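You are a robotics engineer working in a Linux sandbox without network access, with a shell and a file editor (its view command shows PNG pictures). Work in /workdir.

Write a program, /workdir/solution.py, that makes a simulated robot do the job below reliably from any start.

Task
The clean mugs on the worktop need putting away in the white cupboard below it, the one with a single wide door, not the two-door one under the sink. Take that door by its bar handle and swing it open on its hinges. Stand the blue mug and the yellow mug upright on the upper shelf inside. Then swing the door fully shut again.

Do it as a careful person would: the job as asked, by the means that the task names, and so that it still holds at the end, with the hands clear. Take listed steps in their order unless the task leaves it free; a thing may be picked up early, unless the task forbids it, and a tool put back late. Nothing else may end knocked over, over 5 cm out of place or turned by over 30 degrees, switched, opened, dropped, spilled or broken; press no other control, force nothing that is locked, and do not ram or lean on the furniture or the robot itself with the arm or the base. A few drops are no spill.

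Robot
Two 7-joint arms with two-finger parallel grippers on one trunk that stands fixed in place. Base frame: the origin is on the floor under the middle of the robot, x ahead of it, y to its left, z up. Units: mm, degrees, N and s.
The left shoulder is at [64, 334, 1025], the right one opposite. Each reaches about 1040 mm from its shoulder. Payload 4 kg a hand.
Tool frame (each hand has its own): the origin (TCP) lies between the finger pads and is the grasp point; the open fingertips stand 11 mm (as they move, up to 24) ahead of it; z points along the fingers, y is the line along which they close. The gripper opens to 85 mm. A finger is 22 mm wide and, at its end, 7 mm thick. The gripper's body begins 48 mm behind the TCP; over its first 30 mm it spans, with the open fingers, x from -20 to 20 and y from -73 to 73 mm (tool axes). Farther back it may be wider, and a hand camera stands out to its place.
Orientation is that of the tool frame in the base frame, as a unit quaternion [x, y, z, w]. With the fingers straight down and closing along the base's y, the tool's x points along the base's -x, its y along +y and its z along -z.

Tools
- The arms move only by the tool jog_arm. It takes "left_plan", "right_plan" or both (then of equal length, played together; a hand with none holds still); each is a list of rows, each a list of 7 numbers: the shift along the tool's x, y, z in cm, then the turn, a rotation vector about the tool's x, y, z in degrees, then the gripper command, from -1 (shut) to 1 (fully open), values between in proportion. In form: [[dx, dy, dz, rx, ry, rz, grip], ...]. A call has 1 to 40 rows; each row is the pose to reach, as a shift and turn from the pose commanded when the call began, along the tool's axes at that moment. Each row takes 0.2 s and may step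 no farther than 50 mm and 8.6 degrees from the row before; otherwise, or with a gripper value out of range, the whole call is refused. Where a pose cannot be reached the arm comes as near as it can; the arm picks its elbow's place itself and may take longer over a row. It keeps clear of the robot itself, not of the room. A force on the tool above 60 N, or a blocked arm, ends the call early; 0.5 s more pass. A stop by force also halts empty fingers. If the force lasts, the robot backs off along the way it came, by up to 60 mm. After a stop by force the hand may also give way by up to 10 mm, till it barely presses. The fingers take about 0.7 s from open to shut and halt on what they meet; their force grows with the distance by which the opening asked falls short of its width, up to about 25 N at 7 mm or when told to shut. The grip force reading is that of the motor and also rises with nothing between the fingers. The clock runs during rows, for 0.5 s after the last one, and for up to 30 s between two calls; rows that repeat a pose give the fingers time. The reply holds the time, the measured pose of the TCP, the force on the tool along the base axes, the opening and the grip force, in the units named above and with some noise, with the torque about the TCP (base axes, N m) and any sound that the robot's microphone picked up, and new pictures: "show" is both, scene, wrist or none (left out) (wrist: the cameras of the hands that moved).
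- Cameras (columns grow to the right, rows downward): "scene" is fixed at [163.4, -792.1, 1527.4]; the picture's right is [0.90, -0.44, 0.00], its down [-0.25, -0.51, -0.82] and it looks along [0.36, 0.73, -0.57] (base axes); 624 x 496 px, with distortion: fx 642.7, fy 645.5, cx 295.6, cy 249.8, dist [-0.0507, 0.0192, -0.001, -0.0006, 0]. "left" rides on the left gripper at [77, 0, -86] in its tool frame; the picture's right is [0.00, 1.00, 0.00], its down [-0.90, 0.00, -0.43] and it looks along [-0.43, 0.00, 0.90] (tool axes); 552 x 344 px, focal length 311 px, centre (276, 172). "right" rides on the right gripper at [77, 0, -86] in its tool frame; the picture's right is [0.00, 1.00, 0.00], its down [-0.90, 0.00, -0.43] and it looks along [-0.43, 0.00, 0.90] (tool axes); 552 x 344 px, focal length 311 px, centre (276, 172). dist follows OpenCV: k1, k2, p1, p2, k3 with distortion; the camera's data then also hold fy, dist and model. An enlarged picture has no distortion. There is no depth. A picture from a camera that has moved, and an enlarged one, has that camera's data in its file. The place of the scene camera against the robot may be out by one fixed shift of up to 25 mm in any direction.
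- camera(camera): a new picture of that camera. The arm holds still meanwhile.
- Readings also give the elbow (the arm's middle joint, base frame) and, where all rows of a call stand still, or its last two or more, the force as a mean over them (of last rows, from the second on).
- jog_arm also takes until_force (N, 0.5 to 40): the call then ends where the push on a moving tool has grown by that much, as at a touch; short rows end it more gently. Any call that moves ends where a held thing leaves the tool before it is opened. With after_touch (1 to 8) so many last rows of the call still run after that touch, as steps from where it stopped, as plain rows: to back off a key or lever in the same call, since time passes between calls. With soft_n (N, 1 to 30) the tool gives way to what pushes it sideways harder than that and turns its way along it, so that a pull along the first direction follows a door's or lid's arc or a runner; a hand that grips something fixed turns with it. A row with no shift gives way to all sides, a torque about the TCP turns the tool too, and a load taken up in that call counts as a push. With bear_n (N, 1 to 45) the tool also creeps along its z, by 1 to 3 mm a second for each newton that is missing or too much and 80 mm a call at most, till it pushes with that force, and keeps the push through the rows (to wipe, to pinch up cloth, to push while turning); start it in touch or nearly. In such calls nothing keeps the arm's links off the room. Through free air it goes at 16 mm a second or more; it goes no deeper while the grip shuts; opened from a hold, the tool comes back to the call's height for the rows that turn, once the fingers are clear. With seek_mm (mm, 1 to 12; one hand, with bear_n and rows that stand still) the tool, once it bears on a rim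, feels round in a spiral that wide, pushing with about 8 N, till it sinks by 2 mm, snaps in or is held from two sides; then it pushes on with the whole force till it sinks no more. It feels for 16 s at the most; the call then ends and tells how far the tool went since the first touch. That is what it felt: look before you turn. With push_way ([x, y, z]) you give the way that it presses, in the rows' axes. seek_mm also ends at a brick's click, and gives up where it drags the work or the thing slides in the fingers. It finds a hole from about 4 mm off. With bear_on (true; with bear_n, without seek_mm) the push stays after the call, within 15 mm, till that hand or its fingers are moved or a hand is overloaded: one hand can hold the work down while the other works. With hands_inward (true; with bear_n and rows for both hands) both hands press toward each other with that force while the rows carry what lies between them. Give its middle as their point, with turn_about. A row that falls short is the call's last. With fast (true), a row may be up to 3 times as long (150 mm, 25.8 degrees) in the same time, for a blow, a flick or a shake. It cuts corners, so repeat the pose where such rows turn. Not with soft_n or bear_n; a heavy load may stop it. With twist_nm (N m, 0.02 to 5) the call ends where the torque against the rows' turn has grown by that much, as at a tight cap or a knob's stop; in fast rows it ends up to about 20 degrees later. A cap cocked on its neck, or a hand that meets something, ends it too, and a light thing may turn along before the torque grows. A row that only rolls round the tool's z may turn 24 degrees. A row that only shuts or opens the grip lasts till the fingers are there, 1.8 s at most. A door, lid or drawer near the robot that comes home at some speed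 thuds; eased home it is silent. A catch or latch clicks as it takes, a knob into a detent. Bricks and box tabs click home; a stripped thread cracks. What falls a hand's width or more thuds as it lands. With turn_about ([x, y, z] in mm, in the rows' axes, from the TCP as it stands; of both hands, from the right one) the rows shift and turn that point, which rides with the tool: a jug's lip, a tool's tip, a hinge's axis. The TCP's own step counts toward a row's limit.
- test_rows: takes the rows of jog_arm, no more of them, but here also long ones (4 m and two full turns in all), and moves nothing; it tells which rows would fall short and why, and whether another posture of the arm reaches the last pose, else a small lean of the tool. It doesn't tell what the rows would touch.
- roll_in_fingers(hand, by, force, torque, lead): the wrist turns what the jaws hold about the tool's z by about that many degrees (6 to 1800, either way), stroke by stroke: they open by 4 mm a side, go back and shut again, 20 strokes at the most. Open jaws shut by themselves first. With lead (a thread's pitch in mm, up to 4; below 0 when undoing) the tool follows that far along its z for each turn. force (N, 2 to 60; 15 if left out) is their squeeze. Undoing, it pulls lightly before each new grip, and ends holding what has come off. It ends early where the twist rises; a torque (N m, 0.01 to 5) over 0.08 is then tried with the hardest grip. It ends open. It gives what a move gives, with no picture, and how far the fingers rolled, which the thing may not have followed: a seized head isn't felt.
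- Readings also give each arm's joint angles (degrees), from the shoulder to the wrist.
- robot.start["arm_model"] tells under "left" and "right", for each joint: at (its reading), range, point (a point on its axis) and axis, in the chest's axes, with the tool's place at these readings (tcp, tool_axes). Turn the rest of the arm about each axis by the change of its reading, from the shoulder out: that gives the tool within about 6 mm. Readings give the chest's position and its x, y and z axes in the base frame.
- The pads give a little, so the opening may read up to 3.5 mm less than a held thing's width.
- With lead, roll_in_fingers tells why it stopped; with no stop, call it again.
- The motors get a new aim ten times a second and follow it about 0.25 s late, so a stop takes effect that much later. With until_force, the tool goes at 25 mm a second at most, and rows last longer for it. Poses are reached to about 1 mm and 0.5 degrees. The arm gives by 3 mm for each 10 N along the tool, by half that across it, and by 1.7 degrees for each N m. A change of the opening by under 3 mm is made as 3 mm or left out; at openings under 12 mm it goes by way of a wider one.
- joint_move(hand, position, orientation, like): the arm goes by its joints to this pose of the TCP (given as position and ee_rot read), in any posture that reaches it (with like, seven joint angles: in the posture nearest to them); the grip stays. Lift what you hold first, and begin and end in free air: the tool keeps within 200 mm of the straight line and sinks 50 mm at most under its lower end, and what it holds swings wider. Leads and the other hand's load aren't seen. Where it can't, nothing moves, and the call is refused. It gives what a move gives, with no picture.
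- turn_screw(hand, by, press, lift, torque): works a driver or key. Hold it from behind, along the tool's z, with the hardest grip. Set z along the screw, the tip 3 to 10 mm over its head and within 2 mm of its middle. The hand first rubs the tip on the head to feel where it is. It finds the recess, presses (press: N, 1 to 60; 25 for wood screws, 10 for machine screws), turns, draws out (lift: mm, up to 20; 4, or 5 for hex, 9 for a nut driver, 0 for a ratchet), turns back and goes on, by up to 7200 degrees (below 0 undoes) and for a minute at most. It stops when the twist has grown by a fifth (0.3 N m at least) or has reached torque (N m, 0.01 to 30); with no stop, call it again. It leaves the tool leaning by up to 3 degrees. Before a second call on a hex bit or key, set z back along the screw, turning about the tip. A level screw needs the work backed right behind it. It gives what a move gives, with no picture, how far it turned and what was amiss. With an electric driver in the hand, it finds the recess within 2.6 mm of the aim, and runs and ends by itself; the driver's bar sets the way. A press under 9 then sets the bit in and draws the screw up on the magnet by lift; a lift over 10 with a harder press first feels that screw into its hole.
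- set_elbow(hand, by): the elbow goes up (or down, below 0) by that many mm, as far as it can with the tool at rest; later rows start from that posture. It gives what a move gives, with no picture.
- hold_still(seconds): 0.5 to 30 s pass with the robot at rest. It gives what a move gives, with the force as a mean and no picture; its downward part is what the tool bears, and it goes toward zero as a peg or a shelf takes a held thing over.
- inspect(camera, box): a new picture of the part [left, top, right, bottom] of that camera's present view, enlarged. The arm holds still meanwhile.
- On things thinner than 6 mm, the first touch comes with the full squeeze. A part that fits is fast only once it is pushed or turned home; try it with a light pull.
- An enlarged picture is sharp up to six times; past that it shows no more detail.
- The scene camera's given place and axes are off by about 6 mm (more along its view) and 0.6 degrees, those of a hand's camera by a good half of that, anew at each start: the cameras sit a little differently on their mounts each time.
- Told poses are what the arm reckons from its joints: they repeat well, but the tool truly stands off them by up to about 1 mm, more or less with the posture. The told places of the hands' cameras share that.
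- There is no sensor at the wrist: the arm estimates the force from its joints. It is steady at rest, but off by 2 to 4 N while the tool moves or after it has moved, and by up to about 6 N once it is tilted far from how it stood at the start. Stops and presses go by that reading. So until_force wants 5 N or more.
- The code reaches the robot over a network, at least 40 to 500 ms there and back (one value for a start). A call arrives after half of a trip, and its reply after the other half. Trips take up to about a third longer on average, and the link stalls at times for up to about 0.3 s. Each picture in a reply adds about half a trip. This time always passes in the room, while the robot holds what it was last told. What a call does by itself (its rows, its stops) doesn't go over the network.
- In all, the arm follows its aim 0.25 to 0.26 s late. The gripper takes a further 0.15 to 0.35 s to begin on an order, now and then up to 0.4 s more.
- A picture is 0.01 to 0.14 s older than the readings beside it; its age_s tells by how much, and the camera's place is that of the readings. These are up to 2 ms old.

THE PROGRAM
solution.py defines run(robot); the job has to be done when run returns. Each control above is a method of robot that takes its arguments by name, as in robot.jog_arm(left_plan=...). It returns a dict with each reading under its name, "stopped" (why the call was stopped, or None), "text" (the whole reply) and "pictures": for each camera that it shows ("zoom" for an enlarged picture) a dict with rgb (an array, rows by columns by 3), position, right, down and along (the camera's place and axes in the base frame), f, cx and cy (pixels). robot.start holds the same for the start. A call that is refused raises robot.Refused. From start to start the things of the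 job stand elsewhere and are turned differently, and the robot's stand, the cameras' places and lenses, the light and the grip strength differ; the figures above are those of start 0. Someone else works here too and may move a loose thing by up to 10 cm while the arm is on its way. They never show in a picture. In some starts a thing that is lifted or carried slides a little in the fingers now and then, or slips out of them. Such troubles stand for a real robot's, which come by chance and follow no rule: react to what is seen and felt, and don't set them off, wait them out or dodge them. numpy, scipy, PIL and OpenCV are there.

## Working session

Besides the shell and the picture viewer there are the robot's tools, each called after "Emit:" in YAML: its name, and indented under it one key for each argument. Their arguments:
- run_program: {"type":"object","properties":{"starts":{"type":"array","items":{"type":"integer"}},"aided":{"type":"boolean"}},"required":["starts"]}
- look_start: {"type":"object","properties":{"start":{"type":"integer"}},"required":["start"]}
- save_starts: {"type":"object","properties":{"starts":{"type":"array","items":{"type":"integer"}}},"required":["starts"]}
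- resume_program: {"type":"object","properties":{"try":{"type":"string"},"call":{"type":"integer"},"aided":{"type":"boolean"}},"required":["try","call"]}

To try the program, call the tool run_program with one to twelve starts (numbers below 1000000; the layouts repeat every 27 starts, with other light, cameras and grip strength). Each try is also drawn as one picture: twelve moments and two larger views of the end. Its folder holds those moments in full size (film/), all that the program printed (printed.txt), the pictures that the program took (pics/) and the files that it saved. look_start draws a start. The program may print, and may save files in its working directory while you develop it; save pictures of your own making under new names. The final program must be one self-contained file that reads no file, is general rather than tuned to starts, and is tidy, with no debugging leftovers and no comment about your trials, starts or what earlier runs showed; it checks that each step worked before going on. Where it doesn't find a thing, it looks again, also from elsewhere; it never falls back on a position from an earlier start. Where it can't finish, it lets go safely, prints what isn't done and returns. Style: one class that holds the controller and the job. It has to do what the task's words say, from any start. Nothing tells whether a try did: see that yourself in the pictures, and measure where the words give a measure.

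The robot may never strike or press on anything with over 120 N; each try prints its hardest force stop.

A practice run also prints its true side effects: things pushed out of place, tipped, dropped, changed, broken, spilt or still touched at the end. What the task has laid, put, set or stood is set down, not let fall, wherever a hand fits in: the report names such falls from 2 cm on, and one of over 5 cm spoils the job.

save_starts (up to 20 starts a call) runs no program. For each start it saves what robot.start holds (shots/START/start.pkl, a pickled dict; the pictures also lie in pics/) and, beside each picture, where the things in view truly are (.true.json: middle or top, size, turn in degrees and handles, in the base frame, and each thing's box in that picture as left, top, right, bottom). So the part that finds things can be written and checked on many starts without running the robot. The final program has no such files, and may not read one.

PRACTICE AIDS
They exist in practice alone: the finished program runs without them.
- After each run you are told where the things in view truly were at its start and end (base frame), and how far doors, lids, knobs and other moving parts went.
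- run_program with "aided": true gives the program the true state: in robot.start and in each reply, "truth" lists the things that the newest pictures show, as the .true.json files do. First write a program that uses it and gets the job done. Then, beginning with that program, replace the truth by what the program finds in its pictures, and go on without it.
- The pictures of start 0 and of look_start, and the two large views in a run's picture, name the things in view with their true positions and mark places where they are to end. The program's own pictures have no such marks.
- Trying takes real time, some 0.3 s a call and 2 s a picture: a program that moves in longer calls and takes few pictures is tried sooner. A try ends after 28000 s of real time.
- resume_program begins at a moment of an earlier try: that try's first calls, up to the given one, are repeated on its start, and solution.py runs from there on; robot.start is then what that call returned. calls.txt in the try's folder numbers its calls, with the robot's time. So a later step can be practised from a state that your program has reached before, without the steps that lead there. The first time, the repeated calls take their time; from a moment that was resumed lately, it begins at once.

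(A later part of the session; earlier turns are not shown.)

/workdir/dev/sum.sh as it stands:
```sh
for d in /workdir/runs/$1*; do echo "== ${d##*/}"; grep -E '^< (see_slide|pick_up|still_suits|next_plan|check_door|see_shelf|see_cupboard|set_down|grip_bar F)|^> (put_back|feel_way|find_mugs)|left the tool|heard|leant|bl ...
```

```bash
cd /workdir; sh dev/sum.sh 010 2>&1 | head -120
```

```text
== 010_start1
cup109 doorT 83.10 shelf515(141) find 
  PLAN l b room23 h-25 o85 c8 to125,170,515 suitT pickT g0 g3 g0 g0 g0 g3 g0 setT 
  PLAN l y room31 h-20 o85 c20 to125,320,515 suitT pickT g0 g0 g0 g0 g1 g2 g4 setT doorT 83.19 [100 heard: click] doorT 0.03 DONE 
== 010_start13
cup169 doorT 82.61 shelf521(150) find 
  PLAN l b room20 h-15 o85 c11 to125,170,522 suitT pickT g0 g-0 g-0 g1 g2 g1 setT 
  PLAN l y room20 h-75 o85 c10 to125,320,522 suitT pickT g-0 g2 g2 g3 g3 g2 g3 setT doorT 82.60 [98 heard: click] doorT 0.00 DONE 
== 010_start14
cup203 doorT 64.18 shelf521(116) find 
  PLAN r y room28 h75 o85 c3 to125,395,522 suitT pickT g-0 g7 g10 g13 g13 g13 setT 
  PLAN r b room19 h5 o85 c0 to125,245,522 suitT pickT g-0 g-0 g0 g-0 g-0 g0 g-0 setT doorT 64.18 [96 heard: click] doorT 0.08 DONE 
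== 010_start15
cup163 doorT 82.99 shelfNone(57) shelf522(114) find 
  PLAN r b room19 h25 o85 c8 to125,170,523 suitT pickT g1 g1 g1 g1 g0 g-0 g-0 setT 
  PLAN l y room32 h-50 o36 c6 to45,250,910 suitT pickT setT 
  PLAN l y room28 h-35 o85 c0 to125,395,523 suitT pickT g0 g1 g1 g2 g2 g2 g2 setT doorT 83.15 [121 heard: click] doorT 0.08 DONE 
== 010_start16
cup194 doorT 80.05 shelf518(97) find 
  PLAN r y room19 h0 o85 c0 to125,245,519 suitT pickT g-0 g0 g-0 g-0 g0 g0 g0 setT REFUSED 60 joint_move it found no way there; nothing moved 
  PLAN r b room21 h30 o85 c8 to125,395,519 suitT pickT g-0 [73 heard: thud | stopped in row 7 (right hand): the held thing ] put_back setF find doorT 80.02 [113 heard: click] doorT 0.03 Not done: the blue mug is not seen on the upper shelf 
== 010_start17
cup143 doorT 83.06 shelf523(97) find 
  PLAN l b room40 h0 o85 c0 to125,170,523 suitT pickT g33 put_back g33 setT 
  PLAN l b room40 h0 o85 c0 to125,170,523 suitT pickT g-0 g1 g1 g1 g2 g6 g6 setT 
  PLAN r y room36 h0 o85 c0 to125,395,523 suitT pickT g0 g0 g0 g10 g11 g10 setT doorT 83.17 [115 heard: click] doorT 0.03 DONE 
== 010_start2
cup163 doorF 63.00 shelf520(110) find 
  PLAN l b room20 h15 o85 c8 to125,395,520 suitT pickT g-0 g-0 g0 g-0 g0 g-0 setT 
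  PLAN l y room30 h-50 o85 c2 to125,170,520 suitT pickT g-1 g0 g0 g0 g0 g-0 g-1 setT doorF 63.00 [99 heard: click] doorT 0.00 DONE 
== 010_start3
cup163 doorT 83.04 shelf518(144) find 
  PLAN l b room36 h-40 o85 c0 to125,170,519 suitT pickT g-0 g-0 g-0 g-0 g4 g4 g4 setT 
  PLAN l y room14 h-40 o85 c13 to125,320,519 suitT pickT g0 g0 g0 g-0 g-0 g-0 g0 setT doorT 83.07 [100 heard: click] doorT 0.05 DONE 
== 010_start5
cup241 doorT 79.86 shelf521(128) find 
  PLAN l b room24 h-50 o85 c0 to125,395,521 suitT pickT g1 g0 g0 g0 g0 g0 setT 
  PLAN r y room36 h0 o85 c0 to125,170,521 suitT pickT g-0 g0 g0 g-0 g0 g-0 g-0 setT doorT 79.85 [98 heard: click] doorT 0.00 DONE 
== 010_start9
cup240 doorT 79.18 shelf522(112) find 
  PLAN r b room25 h75 o85 c1 to125,170,523 suitT pickT g-0 g2 g0 g1 g0 g0 setT 
  PLAN r y room19 h35 o85 c10 to125,395,523 suitT pickT g0 g0 g1 g-0 g0 g0 g1 setT doorT 79.15 [98 heard: click] doorT 0.03 DONE 
```

```bash
cd /workdir; cat dev/p1_head.py
```

```text
"""Put the blue and the yellow mug on the upper shelf of the single-door cupboard.

Units are mm, degrees and N. Poses are 4 x 4 matrices in the cupboard frame: its origin is on the
floor under the hinge, x points into the cupboard, y along the shut door and z up. Where that frame
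and the mugs lie is found in the pictures; only the shapes of the things are given here.
"""
import itertools
from types import SimpleNamespace

import cv2
import numpy as np
from scipy import ndimage
from scipy.spatial.transform import Rotation


class MugStower:
    """The controller of both arms, and the job."""

    class Trouble(Exception):
        """A step did not work."""

    HANDS = ("left", "right")
    COLOURS = ("blue", "yellow")

    # The cupboard.
    WORKTOP, UNDERSIDE, OVERHANG, COUNTER_END = 910.0, 868.0, 39.0, -22.0
    DOOR_WIDTH, DOOR_THICKNESS, DOOR_BOTTOM, DOOR_TOP = 596.0, 18.0, 152.0, 868.0
    BAR, BAR_ENDS, BAR_RADIUS, BAR_GRIP = (-38.0, 560.0), (661.0, 831.0), 6.0, 795.0
    BAR_OPENING = 45.0
    DOOR_GAPS, SINK_BARS = (598.0, 1020.0), ((-38, 982, 510, 680), (-38, 1058, 510, 680))
    SHELF_FRONT, SHELF_THICKNESS, INNER_WALLS = 31.0, 18.0, (21.0, 575.0)
    # Boxes (least corner, greatest corner) that the arms keep out of.
    KEEP_OUT = (
        ((-38, -30, 868), (620, 2500, 910)),      # worktop
        ((18, -30, 848), (620, 2500, 870)),       # rail under it
        ((0, -30, 0), (620, 38, 870)),            # side of the cupboard at the hinge
        ((0, 572, 0), (620, 2500, 870)),          # other side, and the next cupboards
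        ((-46, 680, 0), (0, 2500, 870)),          # their handles
        ((260, -30, 910), (620, 2500, 1130)),     # things at the back of the worktop
        ((95, 420, 910), (620, 2500, 1060)),      # things by the sink
        ((-800, -700, 0), (800, -90, 885)),       # ironing board
        ((-800, -700, 0), (800, -140, 1040)),     # things on it
    )
    MUG_ZONE = ((-80, -30, 910), (260, 420, 1010))    # kept out of until the mugs have been seen
    OUTSIDE = -150.0                                  # the x at which a hand passes the worktop's edge
    # Stations to look from: the hand's tilt, and places that serve alike.
    SHELF_STATIONS = ((25, ((-150, 330, 760), (-150, 400, 760), (-150, 330, 850), (-150, 400, 850))),
                      (20, ((-150, 260, 700), (-150, 400, 700), (-150, 450, 720))),
                      (35, ((-150, 430, 820), (-150, 260, 820), (-150, 340, 880))))
    WORKTOP_STATIONS = ((40, ((-110, 170, 1190), (-110, 220, 1190), (-70, 170, 1190), (-70, 220, 1190))),
                        (55, ((-30, 330, 1170), (-70, 330, 1170), (-70, 280, 1170))),
                        (55, ((-30, 60, 1170), (-70, 60, 1170), (-70, 110, 1170))))

    # A mug: its frame is in the middle of its foot, with x toward the handle.
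    MUG_RADIUS, MUG_HEIGHT, MUG_RIM = 39.3, 95.0, 38.3
    MUG_BOTTOM = (34.0, 8.0)
    MUG_HANDLE = ((39, 75), (46, 80), (52, 81.5), (62, 76), (69, 67), (72.5, 56), (69, 39),
                  (57, 23), (48, 17), (39, 17))
    # Grasps round its body: the hand's tilt, how far the TCP is below the rim and short of the axis,
    # the angles between heading and handle at which the fingers clear the handle, and a cost.
    BODY_GRASPS = ((30, 34, 2, (0, 54), 0), (20, 34, 2, (0, 54), 2), (40, 22, 2, (156, 180), 8),
                   (30, 13, 4, (158, 180), 16), (50, 14, 4, (132, 180), 22))
    RIM_GRASPS = ((45, 9, 0), (35, 3, 6))             # tilt, depth below the rim, cost

    # The robot: its plate and posts in the base frame, and balls (x, y, z, radius) in the tool
    # frame that cover the hand and one open finger.
    BODY = (((-100, -465, 690), (165, 465, 740)), ((-70, -30, 740), (-10, 30, 1600)))
    HAND_BALLS = ((0, 0, -100, 42), (0, 0, -150, 42), (0, 0, -200, 44), (0, 0, -255, 50),
                  (-45, 0, -92, 20), (-45, 0, -115, 20), (83, 0, -99, 22), (55, 0, -120, 15),
                  (60, 25, -158, 28), (60, -25, -158, 28))
    FINGER_BALLS = ((0, 47, 2, 12), (0, 52, -20, 14), (0, 59, -42, 16), (0, 57, -70, 18),
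                    (0, 28, -62, 20))
    FULL_OPENING = 85.0
    # Bearings of the arm to choose from: how far the elbow leans, and which way the wrist bends.
    BEARINGS = ((0, 40), (0, -40), (-30, 40), (30, 40), (-30, -40), (30, -40))
    PARKED = (-15.0, -12.0, 0.0, 80.0, 0.0, 105.0, 0.0)

    def __init__(self, robot):
        self.robot = robot
        self.state = robot.start
        self.opening = {hand: self.FULL_OPENING for hand in self.HANDS}
        self.cupboard = np.eye(4)      # the cupboard frame in the base frame
        self.door_angle = 0.0
        self.door_shut = True
        self.door_plan = None
        self.shelf = None              # height of the upper shelf
        self.mugs = {}                 # colour: pose, as last seen
        self.shoulders = {hand: np.add(robot.start["arm_model"][hand]["point"][1], robot.start["chest position"])
                          for hand in self.HANDS}
        self.shifts = {hand: np.zeros(3) for hand in self.HANDS}    # of the cameras on their mounts
        self.pad_pictures = {hand: [] for hand in self.HANDS}

    # ---------------------------------------------------------------- geometry

    @staticmethod
    def pose(place=(0, 0, 0), yaw=0.0, pitch=0.0, roll=0.0):
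        matrix = np.eye(4)
        matrix[:3, :3] = Rotation.from_euler("ZYX", (yaw, pitch, roll), degrees=True).as_matrix()
        matrix[:3, 3] = place
        return matrix

    @staticmethod
    def poses(places, angles=0.0, axis="z"):
        """A stack of poses, each turned about the one axis."""
        stack = np.tile(np.eye(4), (len(places), 1, 1))
        stack[:, :3, :3] = Rotation.from_euler(axis, np.reshape(angles, (-1, 1)), degrees=True).as_matrix()
        stack[:, :3, 3] = places
        return stack

    @classmethod
    def hand_pose(cls, place, heading, tilt):
        """Fingers point along the heading, tilted down from level, with the camera on top."""
        return cls.pose(place, heading, tilt - 90.0, 180.0)

    @classmethod
    def backed_off(cls, pose, distance):
        return pose @ cls.pose((0, 0, -distance))

    @classmethod
    def raised(cls, pose, height):
        return cls.pose((0, 0, height)) @ pose

    @staticmethod
    def placed(pose, points):
        """Points given in the frame of the pose (or of a stack of poses), seen from outside."""
        return np.asarray(points, float) @ np.swapaxes(pose[..., :3, :3], -1, -2) + pose[..., None, :3, 3]

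    @staticmethod
    def wrapped(angle):
        return (angle + 180.0) % 360.0 - 180.0

    @staticmethod
    def yaw_of(pose):
        return np.degrees(np.arctan2(pose[1, 0], pose[0, 0]))

    @staticmethod
    def lean_of(pose):
        return np.degrees(np.arccos(np.clip(pose[2, 2], -1, 1)))

    @staticmethod
    def box_distance(points, box):
        low, high = np.asarray(box, float)
        outside = np.abs(points - (low + high) / 2) - (high - low) / 2
        return np.linalg.norm(np.maximum(outside, 0), axis=-1) + np.minimum(outside.max(axis=-1), 0)

    @staticmethod
    def interpolated(routes, pace, turn=6.5):
        """Even steps along routes (count, waypoints, 4, 4), and for each step the leg it is on."""
        steps, legs = [], []
        for leg in range(routes.shape[1] - 1):
            first, last = routes[:, leg], routes[:, leg + 1]
            shift = last[:, :3, 3] - first[:, :3, 3]
            twist = Rotation.from_matrix(last[:, :3, :3] @ first[:, :3, :3].swapaxes(1, 2)).as_rotvec()
            count = int(np.ceil(max(1, np.linalg.norm(shift, axis=1).max() / pace,
                                    np.degrees(np.linalg.norm(twist, axis=1).max()) / turn)))
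            for share in np.arange(1, count + 1) / count:
                step = first.copy()
                step[:, :3, :3] = Rotation.from_rotvec(twist * share).as_matrix() @ first[:, :3, :3]
                step[:, :3, 3] += shift * share
                steps.append(step)
                legs.append(leg)
        return np.stack(steps, axis=1), np.array(legs)

    # ---------------------------------------------------------------- arm model and clearance

    def joints(self, hand):
        return np.array(self.state[hand + "_joint angles"], float)

    def tool(self, hand):
        pose = np.eye(4)
        pose[:3, :3] = Rotation.from_quat(self.state[hand + "_ee_rot"]).as_matrix()
        pose[:3, 3] = self.state[hand + "_position"]
        return np.linalg.inv(self.cupboard) @ pose

    def force(self, hand):
        return self.cupboard[:3, :3].T @ np.array(self.state[hand + "_ft_force"], float)

    def chain(self, hand, postures):
        """Tool poses, joint points and joint axes for postures (count, 7)."""
        model = self.robot.start["arm_model"][hand]
        chest = self.pose(self.robot.start["chest position"])
        link = np.tile(np.linalg.inv(self.cupboard) @ chest, (len(postures), 1, 1))
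        points, axes = [], []
        for point, axis, change in zip(np.array(model["point"]), np.array(model["axis"]),
                                       np.radians(postures - model["at"]).T):
            points.append(link[:, :3, :3] @ point + link[:, :3, 3])
            axes.append(link[:, :3, :3] @ axis)
            joint = np.tile(np.eye(4), (len(postures), 1, 1))
            joint[:, :3, :3] = Rotation.from_rotvec(change[:, None] * axis).as_matrix()
            joint[:, :3, 3] = point - joint[:, :3, :3] @ point
            link = link @ joint
        tool = self.pose(model["tcp"])
        tool[:3, :3] = Rotation.from_matrix(np.transpose(model["tool_axes"])).as_matrix()
        return link @ tool, np.stack(points, axis=1), np.stack(axes, axis=1)

    def solved(self, hand, postures, goals, rounds, keep_swivel=False):
        """The postures, moved toward the goal poses by the least joint motion, as the arm does."""
        low, high = np.transpose(self.robot.start["arm_model"][hand]["range"])
        lever = 300.0
        for _ in range(rounds):
            tools, points, axes = self.chain(hand, postures)
            twist = Rotation.from_matrix(goals[:, :3, :3] @ tools[:, :3, :3].swapaxes(1, 2)).as_rotvec()
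            error = np.hstack([(goals[:, :3, 3] - tools[:, :3, 3]) / lever, twist])
            jacobian = np.dstack([np.cross(axes, tools[:, None, :3, 3] - points) / lever, axes])
            if keep_swivel:
                jacobian[:, 2] = 0
            normal = jacobian.swapaxes(1, 2) @ jacobian + 1e-3 * np.eye(6)
            change = np.degrees(jacobian @ np.linalg.solve(normal, error[..., None]))[..., 0]
            change /= np.maximum(1, np.abs(change).max(axis=1, keepdims=True) / 15)
            postures = np.clip(postures + change, low, high)
        return postures

    def first_postures(self, hand, routes, bearings):
        """Postures at the start of the routes from which the arm ends them with the given bearings."""
        model = self.robot.start["arm_model"][hand]
        swivels, bends = np.transpose(bearings)
        wrists = self.placed(self.cupboard @ routes[:, -1], [(0, 0, -310)])[:, 0] - self.shoulders[hand]
        postures = np.tile((0.0, 40.0, 0.0, 85.0, 0.0, 0.0, 0.0), (len(routes), 1))
        postures[:, 0] = np.degrees(np.arctan2(wrists[:, 1], wrists[:, 0])) * model["axis"][0][2] + swivels
        postures[:, 2], postures[:, 5] = swivels, bends
        postures = self.solved(hand, postures, routes[:, -1], 30, keep_swivel=True)
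        for goals in self.interpolated(routes[:, ::-1], 40.0)[0].swapaxes(0, 1):
            postures = self.solved(hand, postures, goals, 3)
        return postures

    def balls(self, hand, postures, opening):
        """Centres and radii of balls that cover the arm, with a reserve for the elbow's play."""
        tools, points, _ = self.chain(hand, postures)
        shoulder, elbow, wrist = points[:, 1], points[:, 3], points[:, 5]
        arm = [shoulder + (elbow - shoulder) * share for share in (0.45, 0.65, 0.85)]
        arm += [elbow + (wrist - elbow) * share for share in np.linspace(0, 1, 6)]
        finger = np.array(self.FINGER_BALLS, float)
        finger[:, 1] -= (self.FULL_OPENING - opening) / 2 * np.array([1, 1, 0.85, 0.4, 0.3])
        grip = np.vstack([self.HAND_BALLS, finger, finger * (1, -1, 1, 1)])
        centres = np.hstack([np.stack(arm, axis=1), self.placed(tools, grip[:, :3])])
        return centres, np.r_[70, 75, 80, 80, 75, 70, 65, 62, 60, grip[:, 3]]

    def distance_to_robot(self, hand, points):
        """Distance to the robot's plate and posts and to the arm of the other hand."""
        in_base = self.placed(self.cupboard, points)
        found = [self.box_distance(in_base, box) for box in self.BODY]
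        for side in self.HANDS:
            x, y, _ = self.robot.start["arm_model"][side]["point"][0]
            found.append(self.box_distance(in_base, ((x, y, 740), (x, y, 1025))) - 58)
        other = self.HANDS[hand == "left"]
        centres, radii = self.balls(other, self.joints(other)[None], self.FULL_OPENING)
        for centre, radius in zip(centres[0], np.minimum(radii, 55)):
            found.append(np.linalg.norm(points - centre, axis=-1) - radius)
        return np.min(found, axis=0)

    def distance_to_loose(self, points, door_angles, but):
        """Distance of points (count, balls, 3) to the door and to the mugs but the one named."""
        turns = Rotation.from_euler("z", np.reshape(door_angles, (-1, 1)), degrees=True).as_matrix()
        on_door = points @ turns
        found = [self.box_distance(on_door, ((0, 0, self.DOOR_BOTTOM),
                                             (self.DOOR_THICKNESS, self.DOOR_WIDTH, self.DOOR_TOP)))]
        for colour, mug in self.mugs.items():
            if colour != but:
                local = self.placed(np.linalg.inv(mug), points)
                round_body = np.stack([np.hypot(local[..., 0], local[..., 1]), local[..., 2]], axis=-1)
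                found.append(self.box_distance(round_body, ((-self.MUG_RADIUS, 0),
                                                            (self.MUG_RADIUS, self.MUG_HEIGHT))))
                found.append(self.box_distance(local, ((0, -7, 12), (77, 7, 86))))
        return np.min(found, axis=0)

    def leeway(self, hand, postures, opening, door_angles=None, but=None):
        """Room left at each posture: mm to the nearest obstacle, or as much to a joint's end."""
        centres, radii = self.balls(hand, postures, opening)
        door_angles = self.door_angle if door_angles is None else door_angles
        distance = np.minimum(self.distance_to_robot(hand, centres),
                              self.distance_to_loose(centres, door_angles, but))
        boxes = list(self.KEEP_OUT) + ([] if self.mugs else [self.MUG_ZONE])
        if self.shelf is not None:
            boxes.append(((self.SHELF_FRONT, 0, 0), (620, self.DOOR_WIDTH, self.shelf)))
        for box in boxes:
            distance = np.minimum(distance, self.box_distance(centres, box))
        low, high = np.transpose(self.robot.start["arm_model"][hand]["range"])
        low[3] = 14.0                   # an elbow straighter than this is at the end of its reach
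        slack = np.minimum(postures - low, high - postures).min(axis=1)
        return np.minimum((distance - radii).min(axis=1), 3 * slack)

    def rehearse(self, hand, postures, routes, opening, but=None, door_angles=None, grips=None):
        """Play routes in the model. Gives the leeway on each leg, and the last postures.

        door_angles is the door's angle at each waypoint; grips are poses of a held mug in the tool.
        """
        steps, legs = self.interpolated(routes, 40.0)
        angles = np.full(len(legs), self.door_angle)
        if door_angles is not None:
            for leg in set(legs):
                angles[legs == leg] = np.linspace(*door_angles[leg:leg + 2], np.sum(legs == leg) + 1)[1:]
        room = np.full((len(routes), routes.shape[1] - 1), np.inf)
        for goals, leg, angle in zip(steps.swapaxes(0, 1), legs, angles):
            before, postures = postures, self.solved(hand, postures, goals, 3)
            tools = self.chain(hand, postures)[0]
            miss = np.abs(self.placed(tools, 100 * np.eye(3)) - self.placed(goals, 100 * np.eye(3)))
            found = [room[:, leg], self.leeway(hand, postures, opening, angle, but),
                     40 - 10 * miss.max(axis=(1, 2)), 2 * (40 - np.abs(postures - before).max(axis=1))]
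            if grips is not None:
                centres = self.placed(goals @ grips, ((0, 0, 25), (0, 0, 70), (55, 0, 52)))
                found.append((self.distance_to_loose(centres, angle, but) - (45, 45, 25)).min(axis=1))
            room[:, leg] = np.min(found, axis=0)
        return room, postures

    # ---------------------------------------------------------------- moving

    def jog(self, hand, rows, **options):
        command = 2 * self.opening[hand] / self.FULL_OPENING - 1
        plan = [[*map(float, row), command] for row in rows]
        self.state = self.robot.jog_arm(**{hand + "_plan": plan}, **options)
        return self.state["stopped"]

    def glide(self, hand, route, pace=40.0, start=None, **options):
        """Move the tool through the poses in straight lines. Gives why it stopped early, if so.

        start is the pose last commanded, where a load keeps the tool off it.
        """
        here = self.tool(hand) if start is None else start
        steps = self.interpolated(np.array([[here, *route]]), pace)[0][0]
        for first in range(0, len(steps), 40):
            part = np.linalg.inv(here) @ steps[first:first + 40]
            turns = Rotation.from_matrix(part[:, :3, :3]).as_rotvec(degrees=True)
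            stopped = self.jog(hand, np.hstack([part[:, :3, 3] / 10, turns]), **options)
            if stopped:
                return stopped
            here = here @ part[-1]
        return None

    def arrives(self, hand, route, pace):
        """Glide through free air. Tells whether the tool got to the route's end."""
        stopped = self.glide(hand, route, pace)
        return not stopped and np.linalg.norm(self.tool(hand)[:3, 3] - route[-1][:3, 3]) < 12

    def travel(self, hand, route, pace=40.0):
        if not self.arrives(hand, route, pace):
            raise self.Trouble(f"the {hand} hand did not arrive: {self.state['stopped'] or 'out of reach'}")

    def set_opening(self, hand, opening):
        self.opening[hand] = opening
        self.jog(hand, np.zeros((2, 6)))
        return self.state[hand + "_grip_width"]

    def move_joints(self, hand, posture, splits=2):
        """Go to the posture by the joints, in shorter stages if the robot refuses a long one."""
        goal = self.cupboard @ self.chain(hand, posture[None])[0][0]
        try:
            self.state = self.robot.joint_move(
                hand=hand, position=goal[:3, 3].tolist(), like=posture.tolist(),
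                orientation=Rotation.from_matrix(goal[:3, :3]).as_quat().tolist())
        except self.robot.Refused:
            if not splits:
                raise
            for stage in ((self.joints(hand) + posture) / 2, posture):
                self.move_joints(hand, stage, splits - 1)
        if self.state["stopped"]:
            raise self.Trouble(f"the {hand} arm was stopped: {self.state['stopped']}")

    def take_posture(self, hand, posture):
        """Go to a posture high above the furniture, by way of parking if the straight way is tight."""
        way = np.linspace(self.joints(hand), posture, 20)
        tight = self.leeway(hand, way, self.opening[hand])[2:-2].min() < 10
        for stage in [np.array(self.PARKED)] * int(tight) + [posture]:
            if np.abs(self.joints(hand) - stage).max() > 3:
                self.move_joints(hand, stage)

    def park(self, hand):
        self.take_posture(hand, np.array(self.PARKED))

    def gate(self, hand, pose):
        """A pose above the given one and within reach, from which the arm may move by its joints."""
        pose = self.raised(pose, max(40.0, 1130.0 - pose[2, 3]))
        shoulder = self.placed(np.linalg.inv(self.cupboard), self.shoulders[hand][None])[0]
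        arm = self.backed_off(pose, 310)[:3, 3] - shoulder
        excess = 1 - np.sqrt(max(700.0 ** 2 - arm[2] ** 2, 0)) / np.hypot(*arm[:2])
        return self.pose((*(-max(excess, 0) * arm[:2]), 0)) @ pose

    def way_out(self, hand, tool, distance=110.0):
        """The poses by which the open hand withdraws and rises clear of the furniture."""
        back = self.backed_off(tool, distance)
        beyond = min(0.0, self.OUTSIDE - back[0, 3]) if tool[2, 3] < self.WORKTOP else 0.0
        outside = self.pose((beyond, 0, 0)) @ back
        return [back, outside, self.gate(hand, outside)]

    def withdraw(self, hand, distance=0.0):
        self.travel(hand, self.way_out(hand, self.tool(hand), distance), 30.0)
```

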